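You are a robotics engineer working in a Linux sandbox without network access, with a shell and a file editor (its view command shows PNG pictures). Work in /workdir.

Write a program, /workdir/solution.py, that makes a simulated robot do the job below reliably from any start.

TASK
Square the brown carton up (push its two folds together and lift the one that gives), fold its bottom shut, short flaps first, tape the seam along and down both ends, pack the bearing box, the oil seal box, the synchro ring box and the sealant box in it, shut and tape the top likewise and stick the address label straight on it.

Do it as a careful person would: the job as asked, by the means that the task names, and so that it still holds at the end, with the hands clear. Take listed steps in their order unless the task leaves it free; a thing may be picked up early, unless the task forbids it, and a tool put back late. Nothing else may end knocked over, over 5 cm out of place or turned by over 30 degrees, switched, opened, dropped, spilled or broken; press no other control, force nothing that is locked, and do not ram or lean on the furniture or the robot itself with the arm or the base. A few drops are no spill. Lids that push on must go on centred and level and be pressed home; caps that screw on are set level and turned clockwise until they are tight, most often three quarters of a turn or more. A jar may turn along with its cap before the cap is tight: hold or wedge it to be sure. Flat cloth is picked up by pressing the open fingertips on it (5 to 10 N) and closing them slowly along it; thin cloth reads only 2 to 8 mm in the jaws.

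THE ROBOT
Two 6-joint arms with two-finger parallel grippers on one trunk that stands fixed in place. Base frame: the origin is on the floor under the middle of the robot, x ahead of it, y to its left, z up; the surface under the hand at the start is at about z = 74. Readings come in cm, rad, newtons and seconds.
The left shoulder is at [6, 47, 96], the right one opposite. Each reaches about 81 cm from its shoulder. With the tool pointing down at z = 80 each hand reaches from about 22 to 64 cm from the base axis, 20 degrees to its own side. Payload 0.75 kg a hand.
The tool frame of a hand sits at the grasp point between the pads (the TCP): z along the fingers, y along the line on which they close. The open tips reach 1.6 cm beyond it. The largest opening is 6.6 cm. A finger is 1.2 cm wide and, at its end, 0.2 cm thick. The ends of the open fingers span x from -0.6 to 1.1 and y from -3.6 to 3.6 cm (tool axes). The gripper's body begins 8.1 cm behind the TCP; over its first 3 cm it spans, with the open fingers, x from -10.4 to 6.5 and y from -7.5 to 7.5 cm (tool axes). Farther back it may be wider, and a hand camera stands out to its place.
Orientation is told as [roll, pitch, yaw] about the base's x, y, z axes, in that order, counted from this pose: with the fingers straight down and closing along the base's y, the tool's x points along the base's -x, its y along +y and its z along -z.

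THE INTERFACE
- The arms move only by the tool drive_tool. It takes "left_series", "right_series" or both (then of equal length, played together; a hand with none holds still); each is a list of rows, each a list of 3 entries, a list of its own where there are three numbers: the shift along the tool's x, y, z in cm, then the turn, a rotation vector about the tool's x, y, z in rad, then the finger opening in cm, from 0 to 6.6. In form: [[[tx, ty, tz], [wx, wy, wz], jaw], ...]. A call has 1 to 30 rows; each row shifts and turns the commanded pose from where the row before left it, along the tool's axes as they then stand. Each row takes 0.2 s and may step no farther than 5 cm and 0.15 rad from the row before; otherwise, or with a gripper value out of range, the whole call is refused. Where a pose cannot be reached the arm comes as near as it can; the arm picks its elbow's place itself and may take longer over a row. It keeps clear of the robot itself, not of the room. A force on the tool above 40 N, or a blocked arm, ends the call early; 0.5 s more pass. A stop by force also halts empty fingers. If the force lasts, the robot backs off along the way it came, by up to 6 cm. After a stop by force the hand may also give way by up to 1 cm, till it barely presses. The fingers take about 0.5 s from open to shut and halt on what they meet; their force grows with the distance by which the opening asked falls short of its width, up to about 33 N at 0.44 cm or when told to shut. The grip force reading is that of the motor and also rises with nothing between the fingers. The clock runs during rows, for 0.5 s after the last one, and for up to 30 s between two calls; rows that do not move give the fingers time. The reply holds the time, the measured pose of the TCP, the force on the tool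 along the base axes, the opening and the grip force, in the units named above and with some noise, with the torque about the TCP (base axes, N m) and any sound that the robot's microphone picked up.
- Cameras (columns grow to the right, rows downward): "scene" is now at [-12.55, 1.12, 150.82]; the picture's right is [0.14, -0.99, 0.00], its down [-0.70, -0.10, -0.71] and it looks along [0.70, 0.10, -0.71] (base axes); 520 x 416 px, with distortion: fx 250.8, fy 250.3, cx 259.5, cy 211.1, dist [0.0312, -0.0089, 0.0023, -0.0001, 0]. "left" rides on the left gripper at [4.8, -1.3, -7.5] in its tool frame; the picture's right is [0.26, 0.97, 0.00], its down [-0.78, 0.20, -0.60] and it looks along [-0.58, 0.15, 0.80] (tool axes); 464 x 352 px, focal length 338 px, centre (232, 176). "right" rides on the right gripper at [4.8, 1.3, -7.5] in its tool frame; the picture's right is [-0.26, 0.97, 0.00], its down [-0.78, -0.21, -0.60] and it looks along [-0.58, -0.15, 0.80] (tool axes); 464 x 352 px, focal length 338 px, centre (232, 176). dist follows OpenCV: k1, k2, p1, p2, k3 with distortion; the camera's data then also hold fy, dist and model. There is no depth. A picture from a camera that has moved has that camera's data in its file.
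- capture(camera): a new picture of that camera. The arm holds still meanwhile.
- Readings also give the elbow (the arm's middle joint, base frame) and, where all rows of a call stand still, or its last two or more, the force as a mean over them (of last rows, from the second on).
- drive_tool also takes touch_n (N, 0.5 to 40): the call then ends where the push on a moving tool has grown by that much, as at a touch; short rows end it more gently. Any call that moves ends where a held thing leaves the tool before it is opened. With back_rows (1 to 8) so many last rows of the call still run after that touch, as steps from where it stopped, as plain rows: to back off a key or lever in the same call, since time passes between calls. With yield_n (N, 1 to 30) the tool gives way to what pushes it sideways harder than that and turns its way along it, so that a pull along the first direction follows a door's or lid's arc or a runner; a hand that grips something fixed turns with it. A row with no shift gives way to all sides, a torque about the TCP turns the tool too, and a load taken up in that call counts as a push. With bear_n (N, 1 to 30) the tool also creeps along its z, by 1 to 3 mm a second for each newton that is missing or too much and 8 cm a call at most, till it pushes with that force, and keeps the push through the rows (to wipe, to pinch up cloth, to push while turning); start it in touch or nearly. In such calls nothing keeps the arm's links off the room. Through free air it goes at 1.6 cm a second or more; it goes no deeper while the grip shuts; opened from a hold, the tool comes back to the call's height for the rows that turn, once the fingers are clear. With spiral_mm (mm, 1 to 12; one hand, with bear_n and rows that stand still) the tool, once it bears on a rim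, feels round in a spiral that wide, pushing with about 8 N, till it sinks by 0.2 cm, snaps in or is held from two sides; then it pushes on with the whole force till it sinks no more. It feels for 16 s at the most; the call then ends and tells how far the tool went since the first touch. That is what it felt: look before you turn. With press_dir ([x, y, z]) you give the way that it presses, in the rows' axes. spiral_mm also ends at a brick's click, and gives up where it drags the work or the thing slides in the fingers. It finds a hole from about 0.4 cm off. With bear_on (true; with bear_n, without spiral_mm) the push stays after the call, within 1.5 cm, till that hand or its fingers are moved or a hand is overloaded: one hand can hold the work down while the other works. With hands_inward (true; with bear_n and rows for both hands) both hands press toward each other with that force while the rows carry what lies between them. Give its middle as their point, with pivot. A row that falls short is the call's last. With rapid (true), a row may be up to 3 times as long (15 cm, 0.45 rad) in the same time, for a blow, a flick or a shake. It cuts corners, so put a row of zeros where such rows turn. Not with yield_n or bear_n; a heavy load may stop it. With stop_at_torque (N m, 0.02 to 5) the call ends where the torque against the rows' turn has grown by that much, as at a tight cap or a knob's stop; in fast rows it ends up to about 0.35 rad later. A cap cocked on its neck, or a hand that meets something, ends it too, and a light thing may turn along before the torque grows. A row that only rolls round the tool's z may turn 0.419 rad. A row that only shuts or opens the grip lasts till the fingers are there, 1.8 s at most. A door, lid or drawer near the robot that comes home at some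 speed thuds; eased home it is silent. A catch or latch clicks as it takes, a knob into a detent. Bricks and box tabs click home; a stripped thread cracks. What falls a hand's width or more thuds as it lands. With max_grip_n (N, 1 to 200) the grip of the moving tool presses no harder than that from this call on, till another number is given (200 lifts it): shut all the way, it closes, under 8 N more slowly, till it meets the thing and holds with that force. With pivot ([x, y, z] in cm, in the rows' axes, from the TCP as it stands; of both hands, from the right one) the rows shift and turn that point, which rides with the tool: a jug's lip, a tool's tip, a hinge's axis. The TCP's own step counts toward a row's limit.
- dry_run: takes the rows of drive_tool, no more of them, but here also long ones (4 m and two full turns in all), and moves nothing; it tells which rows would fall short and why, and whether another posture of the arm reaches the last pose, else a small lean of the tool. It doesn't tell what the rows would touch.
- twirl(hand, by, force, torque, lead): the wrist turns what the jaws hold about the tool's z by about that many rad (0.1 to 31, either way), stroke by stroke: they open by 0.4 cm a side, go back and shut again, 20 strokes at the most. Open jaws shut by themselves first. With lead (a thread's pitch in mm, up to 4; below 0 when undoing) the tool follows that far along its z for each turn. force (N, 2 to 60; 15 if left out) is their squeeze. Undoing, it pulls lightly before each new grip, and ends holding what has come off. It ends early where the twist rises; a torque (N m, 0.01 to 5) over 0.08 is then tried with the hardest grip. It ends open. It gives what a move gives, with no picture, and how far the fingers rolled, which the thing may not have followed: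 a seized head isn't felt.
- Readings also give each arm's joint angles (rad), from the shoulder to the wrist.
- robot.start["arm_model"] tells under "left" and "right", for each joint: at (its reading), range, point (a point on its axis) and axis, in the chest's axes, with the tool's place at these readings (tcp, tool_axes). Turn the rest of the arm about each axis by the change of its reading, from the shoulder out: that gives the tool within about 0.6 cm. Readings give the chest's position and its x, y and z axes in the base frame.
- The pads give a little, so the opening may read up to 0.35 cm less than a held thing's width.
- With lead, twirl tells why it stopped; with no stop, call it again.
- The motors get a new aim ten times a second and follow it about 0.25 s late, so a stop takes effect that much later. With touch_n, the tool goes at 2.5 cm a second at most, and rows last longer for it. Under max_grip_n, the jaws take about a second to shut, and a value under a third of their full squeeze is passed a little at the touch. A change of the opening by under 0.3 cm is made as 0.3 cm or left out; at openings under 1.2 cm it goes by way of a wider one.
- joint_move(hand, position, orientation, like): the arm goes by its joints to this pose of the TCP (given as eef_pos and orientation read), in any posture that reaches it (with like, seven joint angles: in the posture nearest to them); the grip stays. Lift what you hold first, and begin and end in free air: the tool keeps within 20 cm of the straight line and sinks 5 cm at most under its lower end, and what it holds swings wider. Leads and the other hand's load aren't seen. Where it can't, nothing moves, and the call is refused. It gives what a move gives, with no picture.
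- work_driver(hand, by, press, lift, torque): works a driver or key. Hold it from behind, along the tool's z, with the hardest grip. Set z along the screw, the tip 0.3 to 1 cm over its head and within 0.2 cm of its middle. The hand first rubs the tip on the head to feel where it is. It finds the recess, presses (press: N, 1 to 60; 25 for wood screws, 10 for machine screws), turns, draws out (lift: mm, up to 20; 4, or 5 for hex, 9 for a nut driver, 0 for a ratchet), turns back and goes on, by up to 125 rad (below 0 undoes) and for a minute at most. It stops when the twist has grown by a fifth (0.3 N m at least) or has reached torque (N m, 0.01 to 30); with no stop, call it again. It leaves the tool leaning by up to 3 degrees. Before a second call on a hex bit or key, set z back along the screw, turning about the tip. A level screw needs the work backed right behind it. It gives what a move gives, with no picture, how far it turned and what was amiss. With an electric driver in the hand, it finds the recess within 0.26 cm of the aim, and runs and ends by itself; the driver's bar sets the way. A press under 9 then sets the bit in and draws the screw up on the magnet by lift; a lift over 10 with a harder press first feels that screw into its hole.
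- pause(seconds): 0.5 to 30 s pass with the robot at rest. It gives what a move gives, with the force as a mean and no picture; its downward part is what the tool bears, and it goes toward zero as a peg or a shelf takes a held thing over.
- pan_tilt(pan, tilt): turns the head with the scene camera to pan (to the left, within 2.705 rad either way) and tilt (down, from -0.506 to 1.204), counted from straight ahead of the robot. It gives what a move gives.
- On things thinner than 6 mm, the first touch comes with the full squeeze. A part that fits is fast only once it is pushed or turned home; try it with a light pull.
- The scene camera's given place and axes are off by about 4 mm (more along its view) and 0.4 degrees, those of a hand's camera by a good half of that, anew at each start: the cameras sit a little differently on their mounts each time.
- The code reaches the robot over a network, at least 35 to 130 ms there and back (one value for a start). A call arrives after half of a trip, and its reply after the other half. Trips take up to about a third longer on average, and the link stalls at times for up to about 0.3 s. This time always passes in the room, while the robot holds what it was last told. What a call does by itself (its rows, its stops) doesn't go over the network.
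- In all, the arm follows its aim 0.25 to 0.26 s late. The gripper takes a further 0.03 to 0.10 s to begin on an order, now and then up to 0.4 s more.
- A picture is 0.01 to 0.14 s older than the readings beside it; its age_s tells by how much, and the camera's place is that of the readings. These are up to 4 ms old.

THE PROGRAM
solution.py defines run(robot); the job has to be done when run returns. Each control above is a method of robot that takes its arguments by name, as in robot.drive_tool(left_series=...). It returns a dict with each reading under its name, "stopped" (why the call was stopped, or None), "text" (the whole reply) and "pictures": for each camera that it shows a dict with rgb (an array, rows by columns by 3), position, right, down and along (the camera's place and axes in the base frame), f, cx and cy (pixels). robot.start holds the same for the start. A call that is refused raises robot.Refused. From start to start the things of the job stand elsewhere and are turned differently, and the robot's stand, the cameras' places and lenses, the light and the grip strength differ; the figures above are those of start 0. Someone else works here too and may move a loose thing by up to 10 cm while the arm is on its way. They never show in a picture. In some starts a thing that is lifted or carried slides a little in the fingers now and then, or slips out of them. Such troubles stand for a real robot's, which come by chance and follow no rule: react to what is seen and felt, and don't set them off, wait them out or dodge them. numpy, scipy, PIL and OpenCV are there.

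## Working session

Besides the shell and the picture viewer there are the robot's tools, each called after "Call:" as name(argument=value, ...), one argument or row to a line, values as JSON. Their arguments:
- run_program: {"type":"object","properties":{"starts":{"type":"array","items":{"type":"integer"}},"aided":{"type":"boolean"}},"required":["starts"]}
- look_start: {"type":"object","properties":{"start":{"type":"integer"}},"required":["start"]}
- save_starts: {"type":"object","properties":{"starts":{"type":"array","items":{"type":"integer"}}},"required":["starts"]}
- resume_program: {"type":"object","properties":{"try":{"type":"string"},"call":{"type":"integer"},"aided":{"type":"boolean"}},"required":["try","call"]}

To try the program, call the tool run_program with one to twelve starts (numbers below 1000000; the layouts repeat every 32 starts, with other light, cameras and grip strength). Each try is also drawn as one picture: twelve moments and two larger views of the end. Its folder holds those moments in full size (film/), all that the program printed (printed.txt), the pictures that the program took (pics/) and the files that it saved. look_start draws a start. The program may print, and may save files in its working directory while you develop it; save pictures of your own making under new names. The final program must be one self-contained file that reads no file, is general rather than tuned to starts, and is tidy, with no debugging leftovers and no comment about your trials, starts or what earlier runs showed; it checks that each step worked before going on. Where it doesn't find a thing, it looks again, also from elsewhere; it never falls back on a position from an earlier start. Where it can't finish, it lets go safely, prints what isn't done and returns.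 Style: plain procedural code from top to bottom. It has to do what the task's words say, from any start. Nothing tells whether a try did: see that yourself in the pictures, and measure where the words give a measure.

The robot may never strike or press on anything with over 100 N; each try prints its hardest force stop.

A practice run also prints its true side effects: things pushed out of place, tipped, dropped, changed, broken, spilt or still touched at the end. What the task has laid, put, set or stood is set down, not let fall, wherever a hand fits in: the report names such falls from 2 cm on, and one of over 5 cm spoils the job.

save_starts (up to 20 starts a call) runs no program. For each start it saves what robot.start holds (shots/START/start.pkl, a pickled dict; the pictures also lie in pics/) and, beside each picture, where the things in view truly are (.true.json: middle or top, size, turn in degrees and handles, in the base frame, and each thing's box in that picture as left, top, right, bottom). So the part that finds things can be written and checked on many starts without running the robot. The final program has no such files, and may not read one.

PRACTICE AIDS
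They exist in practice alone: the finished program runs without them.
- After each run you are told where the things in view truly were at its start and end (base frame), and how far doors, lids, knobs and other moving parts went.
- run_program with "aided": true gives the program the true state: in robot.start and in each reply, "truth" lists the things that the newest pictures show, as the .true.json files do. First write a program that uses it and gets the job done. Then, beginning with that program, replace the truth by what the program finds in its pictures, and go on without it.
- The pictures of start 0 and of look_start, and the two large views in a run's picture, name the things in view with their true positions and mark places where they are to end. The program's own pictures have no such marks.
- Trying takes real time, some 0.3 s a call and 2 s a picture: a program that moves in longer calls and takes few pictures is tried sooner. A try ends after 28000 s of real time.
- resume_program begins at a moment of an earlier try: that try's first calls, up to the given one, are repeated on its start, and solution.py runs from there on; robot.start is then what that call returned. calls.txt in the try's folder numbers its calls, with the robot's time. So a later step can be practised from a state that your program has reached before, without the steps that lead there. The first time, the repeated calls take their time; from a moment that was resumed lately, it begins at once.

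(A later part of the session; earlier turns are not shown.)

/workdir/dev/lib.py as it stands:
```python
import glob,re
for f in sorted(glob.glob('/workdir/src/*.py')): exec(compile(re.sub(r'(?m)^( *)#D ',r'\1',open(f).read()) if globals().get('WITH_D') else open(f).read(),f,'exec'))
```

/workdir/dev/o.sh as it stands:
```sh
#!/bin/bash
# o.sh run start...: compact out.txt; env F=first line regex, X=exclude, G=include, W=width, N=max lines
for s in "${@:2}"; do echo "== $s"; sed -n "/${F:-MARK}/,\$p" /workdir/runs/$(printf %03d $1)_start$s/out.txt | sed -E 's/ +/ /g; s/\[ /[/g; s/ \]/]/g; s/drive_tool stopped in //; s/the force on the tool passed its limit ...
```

```bash
cd /workdir; cat /tmp/j2.py; F="MARK 6" N=14 dev/o.sh 92 1 4 5 9 23 | cut -c1-190; cat dev/fake.py | head -60
```

```text
import pickle,sys,numpy as np
exec(open('/workdir/dev/vis.py').read())
d=pickle.load(open('/workdir/runs/%s/log.pkl'%sys.argv[1],'rb'))
hands=[{'l':'left','r':'right'}[c] for c in (sys.argv[4] if len(sys.argv)>4 else 'lr')]
for c in d['calls']:
    if int(sys.argv[2])<=c[0]<=int(sys.argv[3]) and 'truth' in c[4]:
        o=c[4]; DBG['truth']={t['name'].replace('brown carton ',''):t for t in o['truth']}
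        if 'left_eef_pos' not in o: continue
        state['reply']=o
        s=' '.join('| %s %s lag %s F %s'%(h[0].upper(),tip(h).round(1),(measured(h)[0]-c[2][h][0]).round(1),np.round(o[h+'_contact_force']).astype(int)) for h in hands)
        print(' '.join(('%d %s %s'%(c[0],true_line().replace(' up 0/-90','').replace(' up -0/-90',''),s)).split()).replace('[ ','[').replace(' ]',']'))
== 1
MARK 6 opening its top call 305 t 415 cpu 27
#306 SAW [39 -20.5] yaw -1 0.43 left 2 right -3 | c [39.1 -20.7 79.3] yaw -1 th 90 bB90 lB90 rB90
#314 SAW [39 -20.5] yaw -1 0.43 | c [39.1 -20.7 79.3] yaw -1 th 90 bB90 fB90 lB90
#326 SAW [38.6 -19.7] yaw -4 0.45 left -26 right -22 | c [38.7 -19.7 79.2] yaw -4 th 90 bB90 bT-23 lB90
MARK 7 packing the bearing box call 326 t 442 cpu 29
bearing box [42.23 18.46 77.1] right ease -0.35
relay [32 -0.5 76.2] 0.08 0
pick bearing box left top [42.23 18.46 77.1] close (array([-0.44, 0.01, 0]), 2.0) true ([42.1, 18.5, 76.0], -5.0, 0)
#339 around l tip [41.9 18.4 76] miss [0.1 -0.1 0.1] [-0 -0 -0] trim [0.2 -0.1 0.3] F [0 -1 3] gap 6.61 q [-0.7 0.6 1.6 -0 0.9 -2.2]
gap 5.15 ([42.0, 18.5, 76.0], -5.0, 0)
#347 down l tip [32 -0.6 75.2] miss [0 -0.1 0.4] [-0 -0 -0] trim [0.1 -0.1 0.2] F [-0 1 8] gap 5.15 q [-1.1 0.9 1.1 -0 1.1 -1.8]
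([32.3, -0.6, 75.1], -47.0, 1)
bearing box [32.22 -0.35 76.2] right ease 0.24
pick bearing box right top [32.22 -0.35 76.2] close (array([-0.2 , 0.5 , 0.02]), -0.0) true ([32.2, -0.4, 75.1], -48.0, 0)
== 4
MARK 6 opening its top call 415 t 544 cpu 30
#416 SAW [39.4 -20] yaw 2 0.45 left 0 right 0 | c [39.5 -20.2 79.3] yaw 3 th 90 bB90 lB90 rB90
#424 SAW [39.3 -20] yaw 2 0.44 | c [39.5 -20.2 79.3] yaw 3 th 90 bB90 fB90 lB90
#431 STOP row 2 (right hand):  40 N 
#436 SAW [38.4 -18.8] yaw -4 0.48 left -8 right -26 | c [38.6 -19 79.2] yaw -4 th 90 bB90 bT-26
MARK 7 packing the bearing box call 436 t 572 cpu 32
bearing box [51.88 18.49 77.1] right ease -0.35
relay [32 -1.5 76.2] 0.09 0
pick bearing box left top [51.88 18.49 77.1] close (array([-0.18, 0.44, -0.32]), 3.0) true ([51.9, 18.4, 76.0], 25.0, 0)
#449 around l tip [51.7 19 76] miss [-0 0.1 0.1] [0 -0 0] trim [0.2 -0.2 0.4] F [0 1 4] gap 6.6 q [-0.6 0.9 1.2 0 1.1 -2.6]
gap 5.14 ([51.9, 18.4, 76.0], 25.0, 0)
#458 down l tip [31.9 -1.5 75.1] miss [-0.1 -0 0.3] [0 -0 -0] trim [0.2 -0.3 0.3] F [-4 8 7] gap 5.14 q [-1.1 0.9 1.1 -0 1.1 -1.9]
([31.5, -2.0, 75.2], -48.0, 1)
bearing box [31.36 -1.86 76.2] right ease 0.25
== 5
MARK 6 opening its top call 339 t 462 cpu 28
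#340 SAW [38.4 -21] yaw 3 0.42 left 0 right 3 | c [38.4 -21.2 79.3] yaw 3 up -0/89 th 89 bB90 bT4 rB90
#348 SAW [38.5 -21] yaw 3 0.42 | c [38.4 -21.2 79.3] yaw 3 th 89 bB90 bT4 fB90
#355 STOP row 2 (right hand):  43 N 
#356 STOP row 6 (right hand):  46 N 
#360 SAW [38.7 -22.4] yaw 4 0.41 left -6 right -8 | c [38.5 -22.6 79.3] yaw 3 th 89 bB90 bT-7 fT-6 lB90
MARK 7 packing the bearing box call 360 t 489 cpu 30
bearing box [43.65 31.13 77.1] right ease -0.35
relay [32 -3.5 76.2] 0.09 0
pick bearing box left top [43.65 31.13 77.1] close (array([-0.16, 0.35, -0.21]), 3.0) true ([43.5, 30.8, 76.0], 155.0, 0)
#373 around l tip [43.4 31.6 75.9] miss [-0.1 0.1 -0] [0 0 0] trim [0.2 -0.1 0.2] F [1 -0 4] gap 6.59 q [-0.4 0.5 1.9 -0 0.8 -1.5]
gap 5.15 ([43.3, 31.0, 76.0], 155.0, 0)
#382 down l tip [32.1 -3.5 74.9] miss [0.1 -0 0.1] [-0 -0 1] trim [0.1 -0.4 0.7] F [-2 4 5] gap 5.15 q [-1.1 1 0.9 0 1.2 2.8]
([31.9, -4.3, 75.2], -135.0, 2)
== 9
MARK 6 opening its top call 349 t 476 cpu 26
#350 SAW [38.5 -23.8] yaw 4 0.41 left 0 right 0 | c [38.2 -24 79.3] yaw 4 up -0/89 th 88 bB89 rB90
#358 SAW [38.7 -23.8] yaw 4 0.39 | c [38.2 -24 79.3] yaw 4 up -0/89 th 88 bB89 fB90
#364 STOP row 2 (right hand):  40 N 
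#365 STOP row 5 (right hand):  42 N 
#370 SAW [37.8 -21.8] yaw 3 0.45 left 3 right -22 | c [37.3 -21.9 79.3] yaw 2 up -0/89 th 88 bT-22
Once more, as the long flaps do not stay apart
#373 SAW [37.8 -21.8] yaw 3 0.45 left 3 right -21 | c [37.3 -21.9 79.3] yaw 2 up -0/89 th 88 bT-22
#376 SAW [37.8 -21.8] yaw 3 0.43 | c [37.3 -22 79.3] yaw 2 up -0/89 th 88 bB90 bT-22 fB90
#388 SAW [37.9 -21.2] yaw 6 0.47 left -15 right -30 | c [37.5 -21.2 79.3] yaw 5 th 88 bB90 bT-30
#391 SAW [38 -21.2] yaw 6 0.47 | c [37.5 -21.2 79.3] yaw 5 th 88 bB90 bT-30 fT-13 rB90
#394 pinch r tip [38.9 -31 87.4] miss [-0 0.3 0.1] [0 -0 -0] trim [0.1 0 0.1] F [-1 1 7] gap 0.26 q [0.5 0.2 2 0 1 0.4]
#400 SAW [38.2 -28.8] yaw 8 0.40 left -14 right -2 | c [37.7 -29 79.3] yaw 8 th 88 bB90 fT-13 lB90
MARK 7 packing the bearing box call 400 t 545 cpu 31
== 23
MARK 6 opening its top call 420 t 568 cpu 36
#421 SAW [39.2 -23.3] yaw 1 0.41 left 2 right -3 | c [39.5 -23.5 79.3] yaw 1 th 90 bB90 lB90 rB90
#429 SAW [39.2 -23.3] yaw 0 0.39 | c [39.5 -23.5 79.3] yaw 1 th 90 bB90 fB90 lB90
#436 STOP row 2 (right hand):  40 N 
#441 SAW [40.1 -24.4] yaw -5 0.44 left -4 right -27 | c [40.1 -24.4 79.3] yaw -5 th 90 bB90 bT-26 fT-5
Once more, as the long flaps do not stay apart
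#444 SAW [40 -24.3] yaw -4 0.44 left -6 right -33 | c [40.1 -24.4 79.3] yaw -5 th 90 bB90 bT-26 fT-5
#447 SAW [40.1 -24.3] yaw -4 0.44 | c [40.1 -24.4 79.3] yaw -5 th 90 bB90 bT-26 fB90 fT-5 lB90
#459 SAW [40.1 -23.7] yaw -5 0.44 left -22 right -30 | c [40.2 -23.8 79.3] yaw -4 th 90 bB90 bT-27 fT-23
#462 SAW [40 -23.7] yaw -5 0.45 | c [40.2 -23.8 79.3] yaw -4 th 90 bB90 bT-27 fT-23 lB90 rB90
#465 pinch r tip [39.3 -33.6 87.3] miss [0 0.3 0] [0 -0 -0] trim [0 0.1 0.1] F [2 2 8] gap 0.25 q [0.4 0.2 2 0 1 0.5]
#471 SAW [38.6 -30.4] yaw 3 0.46 left -21 right -3 | c [38.8 -30.7 79.3] yaw 4 th 90 bB90 fT-22 lB90
MARK 7 packing the bearing box call 471 t 637 cpu 41
bearing box [52.14 21.6 76.2] right ease -0.35
# kinematic stand-in: follows rows exactly, notes the least slack and clearance per tag
exec(open('/workdir/dev/lib.py').read())
import sys as _s
def where():
    f=_s._getframe(); o=''
    while f:
        n=f.f_code.co_filename
        if '/src/' in n and 'a_core' not in n and not o: o='@%s%d '%(n.split('/')[-1][0],f.f_lineno) if f.f_code.co_name not in ('carry_gun','roll') else ''
        f=f.f_back
    return o
class Fake:
    class Refused(Exception): pass
    def __init__(s):
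        s.pose={h:(vec(30,50*SIDE[h],108),tilted(heading(0),.5)) for h in HANDS}; s.flip={h:False for h in HANDS}; s.jaw={h:6.6 for h in HANDS}
        s.worst={}; s.start=s.reply()
    def reply(s):
        r={'stopped':None,'text':''}
        for h in HANDS:
            p,R=s.pose[h]; q=joints_for(h,p,R,s.flip[h]); g=-SIDE[h]
            r[h+'_eef_pos']=p; r[h+'_orientation']=Rot.from_matrix(R@POINTING_DOWN).as_euler('xyz'); r[h+'_finger_gap']=s.jaw[h]
            r[h+'_joint angles']=[g*q[0],q[1],0,q[2],g*q[3],q[4],g*q[5]]; r[h+'_contact_force']=[0,0,0]
        return r
    def note(s,h,jump=0):
        p,R=s.pose[h]; q=joints_for(h,p,R,s.flip[h])
        v=[1.2-q[1],q[2]-.55,3.07-q[2],3.05-abs(q[3]),2.15-q[4],q[4]+1.8,3.05-abs(q[5]),.6-jump]
        d=np.linalg.norm(p-20*R[:,2]-SHOULDER[h])
        if d>60: v[1]=(60-d)/10
        k=int(np.argmin(v)); w=s.worst.get(h,(9,'',0))
        s.worst[h]=(min(w[0],v[k]),['q2','far','near','q5','q6','q6-','q7','jump'][k]+where() if v[k]<w[0] else w[1],max(w[2],d))
    def drive_tool(s,**k):
        for h in HANDS:
            for t,w,j in k.get(h+'_series',[]):
                p,R=s.pose[h]; q0=joints_for(h,p,R,s.flip[h]); s.pose[h]=(p+R@t,R@Rot.from_rotvec(w).as_matrix()); s.jaw[h]=j
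                s.note(h,np.abs(joints_for(h,*s.pose[h],s.flip[h])-q0).max()/3)
        return s.reply()
    def joint_move(s,hand,position,orientation,like):
        s.pose[hand]=(vec(*position),Rot.from_euler('xyz',orientation).as_matrix()@POINTING_DOWN); s.flip[hand]=like[5]<0; s.note(hand)
        return s.reply()
def brief(*a): pass
def rep(*a): pass
def truth(*a): pass
def tape_st(*a): pass
def stand_firm(h): pass
def travel(hand,pose,flip=False):
    r=state['robot']; r.pose[hand]=pose[:2]; r.flip[hand]=flip; r.note(hand); state['reply']=r.reply(); restart(hand,pose[:2])
def correct(*a,**k): pass
def trial(fn,*a):
    r=state['robot']; r.worst={}
    fn(*a)
    return ' '.join('%s%5.2f %-4s %2.0f'%(h[0],*r.worst[h]) for h in HANDS if h in r.worst)
def watch_gun(*a): pass
```

```bash
cd /workdir; python3 /tmp/j2.py 092_start5 350 358; python3 /tmp/j2.py 092_start1 316 324;  python3 /tmp/j2.py 092_start9 360 367
```

```text
350 c [38.4 -21.2 79.3] yaw 3 up 0/89 th 89 bT4 fB90 lB90 | L [36.2 -15.7 93.5] lag [-0.1 -0.1 -0.5] F [1 -1 3] | R [36.5 -26.6 96.8] lag [-0.2 -0. -0.3] F [1 -1 2]
351 c [38.4 -21.2 79.3] yaw 3 up -0/90 th 89 bB90 bT4 fB90 | L [36.2 -15.7 93.4] lag [-0. -0.1 -0.5] F [1 0 4] | R [36.5 -26.6 94.9] lag [-0.2 -0. -0.2] F [1 0 3]
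352 c [38.4 -21.2 79.3] yaw 3 up 0/90 th 89 bB90 bT4 fB90 lB90 | L [36.2 -15.6 93.4] lag [-0.1 -0.1 -0.6] F [1 -1 3] | R [36.8 -26.6 93.5] lag [-0.1 -0. -0.2] F [1 1 3]
353 c [38.4 -21.3 79.3] yaw 3 up 0/89 th 89 bB90 bT14 fB90 lB90 | L [36.1 -15.8 92.3] lag [-0.1 -0.3 1.2] F [0 -1 12] | R [36.9 -25.7 92.3] lag [-0. 0.9 1.6] F [-5 1 27]
354 c [38.4 -21.3 79.3] yaw 3 up 0/90 th 89 bB90 bT3 fB90 fT-11 lB90 | L [36.1 -14.2 92.2] lag [-0.1 -0.6 1.5] F [4 -8 11] | R [36.9 -27.1 92.6] lag [-0. 1.4 2.1] F [-10 4 35]
355 c [38.5 -21.3 79.3] yaw 3 up 0/90 th 89 bB90 fB90 fT-8 lB90 | L [35.8 -13.6 92.6] lag [-0.2 -1.7 2.7] F [-5 9 2] | R [37. -27.5 92.7] lag [-0.1 2.7 3.1] F [2 0 3]
356 c [38.5 -21.2 79.3] yaw 3 up -0/90 th 89 bB90 bT-14 fB90 fT-11 lB90 | L [35.8 -12.8 92.7] lag [-0.1 -2.4 4.5] F [-4 5 2] | R [37.3 -29.2 92.5] lag [0.3 2.5 4.3] F [2 1 0]
357 c [38.5 -22.6 79.3] yaw 3 up -0/90 th 89 bB90 bT-7 fB90 fT-6 lB90 | L [36.1 -10.6 93.3] lag [0.2 -0.2 -1.2] F [7 -10 -4] | R [36.8 -31.9 94.] lag [-0.2 -0.1 -0.6] F [1 1 -6]
358 c [38.5 -22.6 79.3] yaw 3 up -0/90 th 89 bB90 bT-7 fT-6 lB90 rB90 | L [30.9 50. 106.4] lag [-5.7 59. 12.5] F [4 2 4] | R [36.8 -32. 94.1] lag [-0.1 -0.2 -0.5] F [1 0 -6]
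316 c [39.1 -20.7 79.3] yaw -1 up -0/90 th 90 bB90 fB90 lB90 | L [37. -15.1 93.4] lag [-0.3 -0. -0.6] F [1 -1 4] | R [36.8 -26. 96.8] lag [-0.1 0. -0.2] F [1 0 2]
317 c [39.1 -20.7 79.3] yaw -1 up -0/90 th 90 bB90 fB90 lB90 | L [37. -15.1 93.3] lag [-0.3 -0. -0.7] F [1 0 3] | R [36.8 -26. 94.9] lag [-0.1 -0. -0.1] F [1 -1 3]
318 c [39.1 -20.7 79.3] yaw -1 up -0/90 th 90 bB90 fB90 lB90 | L [37. -15. 93.3] lag [-0.3 0. -0.7] F [0 0 3] | R [36.9 -26. 93.6] lag [-0.1 0. -0.1] F [2 -1 3]
319 c [39.1 -20.7 79.3] yaw -1 up -0/90 th 90 bB90 bT3 fB90 lB90 | L [37.1 -15.4 92.8] lag [-0.3 -0.4 1.6] F [-2 3 14] | R [37. -25.6 91.3] lag [-0.1 0.5 0.7] F [-3 0 16]
320 c [39.1 -20.7 79.2] yaw -1 up -0/90 th 90 bB90 bT-8 fB90 fT-10 lB90 | L [37.2 -13.9 92.8] lag [-0.2 -0.8 1.9] F [2 -6 14] | R [37. -27.1 91.3] lag [-0.1 0.9 0.9] F [-3 3 19]
321 c [39.1 -20.7 79.2] yaw -1 up -0/90 th 90 bB90 bT-25 fB90 fT-24 lB90 | L [37.3 -12.1 92.3] lag [-0.2 -0.8 2.2] F [2 -4 17] | R [37. -29.2 90.7] lag [-0. 0.5 1.2] F [-9 -3 26]
322 c [39.5 -20.5 79.2] yaw -0 up -0/90 th 90 bB90 bT-51 fB90 fT-55 lB90 | L [37.8 -9.9 89.5] lag [0.2 -0.1 0.7] F [0 1 8] | R [37.4 -31.7 88.6] lag [0.4 -0.4 0.4] F [-2 -6 13]
323 c [38.7 -19.7 79.2] yaw -4 up -0/90 th 90 bB90 bT-23 fB90 fT-28 lB90 | L [37.2 -9.6 92.3] lag [-0.3 0.2 -2.9] F [1 -2 -5] | R [36.6 -31.1 93.7] lag [-0.3 0.1 -1.] F [1 0 -6]
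324 c [38.7 -19.7 79.2] yaw -4 up -0/90 th 90 bB90 bT-23 fT-27 lB90 | L [30.8 49.9 106.4] lag [-7.4 58.3 11.8] F [4 1 2] | R [36.7 -31.2 93.7] lag [-0.3 0.1 -0.9] F [1 0 -6]
360 c [38.2 -24. 79.3] yaw 4 up 0/89 th 88 fB90 lB90 | L [36. -18.5 93.4] lag [-0.3 -0. -0.6] F [1 -2 3] | R [36.6 -29.5 96.8] lag [-0.2 0. -0.3] F [1 0 2]
361 c [38.2 -24. 79.3] yaw 4 up -0/89 th 88 bB89 fB90 | L [36.1 -18.5 93.3] lag [-0.2 0. -0.8] F [1 -2 3] | R [36.7 -29.5 94.9] lag [-0.1 0. -0.2] F [1 -1 4]
362 c [38.2 -24. 79.3] yaw 4 up -0/89 th 88 bB89 fB90 | L [36.1 -18.5 93.2] lag [-0.2 0. -0.8] F [1 -2 3] | R [36.9 -29.5 93.5] lag [-0.1 0. -0.1] F [1 0 3]
363 c [38.2 -24.1 79.3] yaw 4 up 0/89 th 88 bB89 bT12 fB90 lB90 | L [36.1 -18.7 92.] lag [-0.2 -0.3 0.9] F [0 0 10] | R [36.8 -28.5 92.6] lag [-0.1 1. 1.8] F [-8 0 33]
364 c [38.3 -23.8 79.3] yaw 5 up 0/90 th 88 bB89 bT3 fB90 lB90 | L [35.9 -17.7 92.4] lag [-0.3 -1.1 1.5] F [-6 10 2] | R [37.2 -29.4 92.9] lag [0.1 2. 2.5] F [4 -1 1]
365 c [38.4 -23.8 79.5] yaw 5 up 0/88 th 88 bB90 bT-10 fB90 lB90 | L [35.8 -16.3 92.4] lag [-0. -1.5 3.] F [-5 8 3] | R [37.5 -31.5 92.7] lag [0.4 1.6 3.3] F [-1 1 2]
366 c [37.1 -21.4 82.3] yaw 7 up -0/59 th 88 bT-22 fB90 lB90 rB90 | L [35.8 -13.7 88.3] lag [0. -0.4 0.2] F [3 -4 0] | R [37.2 -34.7 88.2] lag [-0.1 -0. 0.2] F [-5 1 4]
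367 c [37.3 -22. 79.3] yaw 2 up -0/89 th 88 bB90 bT-22 fB90 | L [35.6 -13.3 92.5] lag [-0.1 -0. -2.1] F [-1 0 -5] | R [37. -34.7 94.] lag [-0.2 -0. -0.6] F [1 1 -5]
```

```bash
cd /workdir; ls -d runs/092*; G="steady|[0-9] right c|face|both|held" X="MARK" W=140 dev/o.sh 92 0 1 2 4 5 7 9 18 | sed -E 's/ (bB|fB|lB|rB)(8[0-9]|9[0-9])//g; s/ th (9[0-9]|8[0-9])//' | head -70
```

```text
runs/092_start0
runs/092_start1
runs/092_start18
runs/092_start2
runs/092_start23
runs/092_start4
runs/092_start5
runs/092_start7
runs/092_start8
runs/092_start9
== 0
#160 steady c [39.8 -10.4 86.6] yaw -177 bB3 fB44 fT2 l [35.5 -9.7 98.1] r [43.9 -15.2 99.4]
#161 right c [39.5 -10 86.6] yaw -179 fB49 fT7 l [35.1 -9.9 97.4] r [43.6 -7.5 91.8]
#163 face c [39.3 -10.1 86.6] yaw 179 fB50 l [35 -10 97.4] r [44 -11.4 92.4]
#166 both c [39.3 -11.2 86.6] yaw 179 bT7 fB78 l [35.9 -13.8 93.7] r [44.1 -11.4 92.3]
#168 held c [39.2 -11.6 86.6] yaw 178 bB79 bT9 fB78 l [35.7 -14 93.8]
#643 steady c [41.2 -12.7 79.2] yaw 10 bT-8 fT49 lT85 rT89 l [37.2 -12.7 89.8] r [46.2 -18.4 91.9]
#644 right c [41 -12.6 79.2] yaw 9 bT90 fT52 lT90 rT92 l [37 -12.8 89.4] r [44.6 -9.6 84.4]
#646 face c [41 -12.6 79.2] yaw 9 bT90 fT53 lT90 rT90 l [37 -12.8 89.4] r [45.3 -13.1 84.9]
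#649 both c [41.3 -13.2 79.2] yaw 11 bT90 fT78 lT90 rT90 l [38.1 -16.4 86] r [45.4 -13.1 84.9]
#651 held c [41.6 -13.7 79.2] yaw 10 bT78 fT77 lT89 rT89 l [38.3 -16.8 86.2]
#765 STOP row 3 (right hand): the held thing left the tool; the commanded pose is now the measured one
== 1
#162 steady c [42.4 -11.1 86.6] yaw 178 fB52 fT7 l [38.4 -10.7 97.6] r [46.1 -17 98.9]
#163 right c [42.1 -11.3 86.6] yaw 176 fB54 fT6 l [38.2 -10.8 97.4] r [46.2 -9.2 91.3]
#165 face c [42.1 -11.1 86.6] yaw 176 fB56 l [38.2 -10.8 97.2] r [46.5 -13.3 91.8]
#168 both c [42 -12 86.6] yaw 176 bT7 fB79 l [38.5 -14.6 94.2] r [46.5 -13.3 91.8]
#170 held c [42 -12.1 86.6] yaw 176 bT8 fB78 l [38.5 -14.7 94.3]
#643 steady c [40.8 -10.6 79.2] yaw 9 bT-18 fT56 lT88 rT87 l [36.8 -11.4 89.6] r [45.9 -17.7 91]
#644 right c [40.6 -11 79.2] yaw 7 bT90 fT57 lT90 rT91 l [36.6 -11.6 89.5] r [43.9 -8.1 83.8]
#646 face c [40.6 -11 79.2] yaw 7 bT90 fT57 lT90 rT90 l [36.6 -11.6 89.5] r [44.7 -12.4 84.3]
#650 both c [41 -11.7 79.2] yaw 8 bT89 fT74 lT90 rT90 l [37.9 -15.5 87.2] r [44.9 -12.2 84.4]
#652 held c [41.4 -12.4 79.2] yaw 9 bT73 fT73 lT89 rT89 l [38.4 -16.3 87.7]
#760 STOP row 4 (left hand): the held thing left the tool; the commanded pose is now the measured one
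== 2
#155 steady c [42 -10.8 86.6] yaw 180 fB55 fT6 l [38.1 -10.5 96.8] r [46 -14.3 98.9]
#156 right c [41.6 -11.8 86.6] yaw 177 bB77 fB78 l [38.1 -10.5 96.2] r [46.1 -8.2 93.2]
#158 face c [41.2 -14.1 86.6] yaw 176 fB49 l [38.1 -10.4 96.1] r [46 -12.6 91.8]
#161 both c [41.2 -14.2 86.6] yaw 176 bT5 fB74 l [39.9 -13.2 94.5] r [46.2 -12.8 91.8]
#164 held c [41.2 -16.9 86.6] yaw 178 fB69 fT-6 l [40.5 -13.4 94.1]
== 4
#160 steady c [40 -11 86.6] yaw -177 fB42 fT2 l [35.8 -10.1 98.2] r [44.1 -15.6 99.3]
#161 right c [39.8 -10.6 86.6] yaw -180 fB43 fT6 l [35.6 -10.2 97.9] r [43.7 -8 91.9]
#163 face c [39.7 -10.6 86.6] yaw 179 fB44 l [35.4 -10.3 97.8] r [44.1 -12.2 92.5]
#166 both c [39.7 -11.5 86.6] yaw 179 bT6 fB77 l [36 -14.3 94.1] r [44.1 -12.2 92.4]
#168 held c [39.7 -11.6 86.6] yaw 179 bB78 bT6 fB77 l [36 -14.4 94.1]
#275 steady c [39.7 -10.8 86.6] yaw 179 l [35.7 -10 96.3] r [43.4 -14.1 97.7]
#276 right c [39.7 -10.6 86.6] yaw 179 fT3 l [35.6 -10 96.2] r [44 -8.2 92.4]
#278 face c [39.7 -10.7 86.6] yaw 179 fT2 l [35.6 -10 96] r [43.6 -12.3 92.5]
#281 both c [39.7 -11.6 86.6] yaw 179 bT6 l [36.1 -13.5 93] r [43.6 -12.2 92.4]
#283 held c [39.7 -12 86.6] yaw 179 bT9 fT-6 l [36.2 -13.9 93]
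#735 steady c [41 -11.2 79.2] yaw 8 bT-13 fT50 lT87 rT87 l [37 -11.1 90] r [45.9 -17.7 92]
#736 right c [41.1 -11 79.2] yaw 8 bT90 fT54 lT90 rT92 l [37 -11.1 89.6] r [44.5 -8 84.5]
#738 face c [41 -10.9 79.2] yaw 8 bT90 fT55 lT90 rT90 l [36.9 -11.1 89.5] r [45.1 -11.8 85.1]
#741 both c [41.4 -11.6 79.2] yaw 9 bT90 fT80 lT90 rT90 l [37.7 -14.8 86.2] r [45.1 -11.7 85.1]
#745 held c [41.6 -12.1 79.2] yaw 9 bT78 fT78 lT89 rT89 l [37.6 -15.2 86.7]
#845 STOP row 4 (left hand): the held thing left the tool; the commanded pose is now the measured one
#866 STOP row 5 (left hand): the held thing left the tool; the commanded pose is now the measured one
== 5
#175 steady c [39.2 -12.3 86.6] yaw -177 bB4 fB38 fT2 l [35.1 -11.1 98.1] r [43.4 -16.7 100.1]
#176 right c [38.8 -11.6 86.6] yaw 180 fB38 fT10 l [35 -11.2 97.9] r [42.9 -9 93.6]
#178 face c [38.8 -12 86.6] yaw 179 fB38 l [35 -11.2 97.8] r [43.3 -13 93.2]
#181 both c [38.8 -12.5 86.6] yaw 179 bT2 fB77 l [35.3 -15.4 93.7] r [43.3 -13 93.2]
#183 held c [38.8 -12.9 86.6] yaw 179 bB78 bT4 fB77 l [35.3 -15.7 93.8]
== 7
#173 steady c [42.6 -9.3 86.6] yaw 178 bB4 fB45 l [38.6 -8 97.8] r [46.7 -14.1 100.2]
#174 right c [42.4 -8.3 86.6] yaw 177 fB46 fT9 l [38.6 -8.1 97.4] r [46.7 -6.2 93.4]
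#176 face c [42 -8.4 86.6] yaw 176 fB47 l [38.3 -8.3 97.3] r [47.1 -10.2 93.4]
#179 both c [41.9 -9.4 86.6] yaw 176 bT8 fB79 l [38.4 -12.3 93.6] r [47.2 -10.2 93.4]
#181 held c [41.9 -9.7 86.6] yaw 176 bB79 bT10 fB78 l [38.4 -12.5 93.8]
#659 steady c [42.9 -10.9 79.2] yaw 17 bT-30 fT46 lT88 rT85 l [38.7 -11 90.5] r [49.4 -16.9 91.4]
#660 right c [40 -2.6 79.2] yaw 22 bT-80 fT49 lT88 rT86 l [38.9 -10.6 89.1] r [47.1 -8.1 86]
#662 face c [40 -2.5 79.2] yaw 23 bT-116 fT51 lT88 rT86 l [38.6 -10.7 89] r [47.3 -11.2 84.7]
#665 both c [39.8 -1.8 79.2] yaw 22 bT-118 fT60 lT103 rT87 l [40.3 -14.8 84.6] r [47.1 -11 84.3]
#667 held c [39.9 -2 79.5] yaw 22 up 0/88 bT-99 fT70 lT107 rT88 l [40.6 -15.5 84.7]
== 9
#190 steady c [37.6 -17.8 86.6] yaw -173 bB5 fB36 l [33.4 -16.9 98.2] r [42.3 -22 100.2]
#191 right c [37.4 -16.8 86.6] yaw -174 fB32 fT8 l [33.3 -17.1 98.1] r [41.5 -14.2 92.6]
#193 face c [37.5 -17.5 86.6] yaw -174 fB33 l [33.3 -17.1 98] r [42.2 -18.2 93.2]
#196 both c [37.5 -17.5 86.6] yaw -174 fB77 l [33.9 -21.3 93.4] r [42.3 -18.1 93.2]
```

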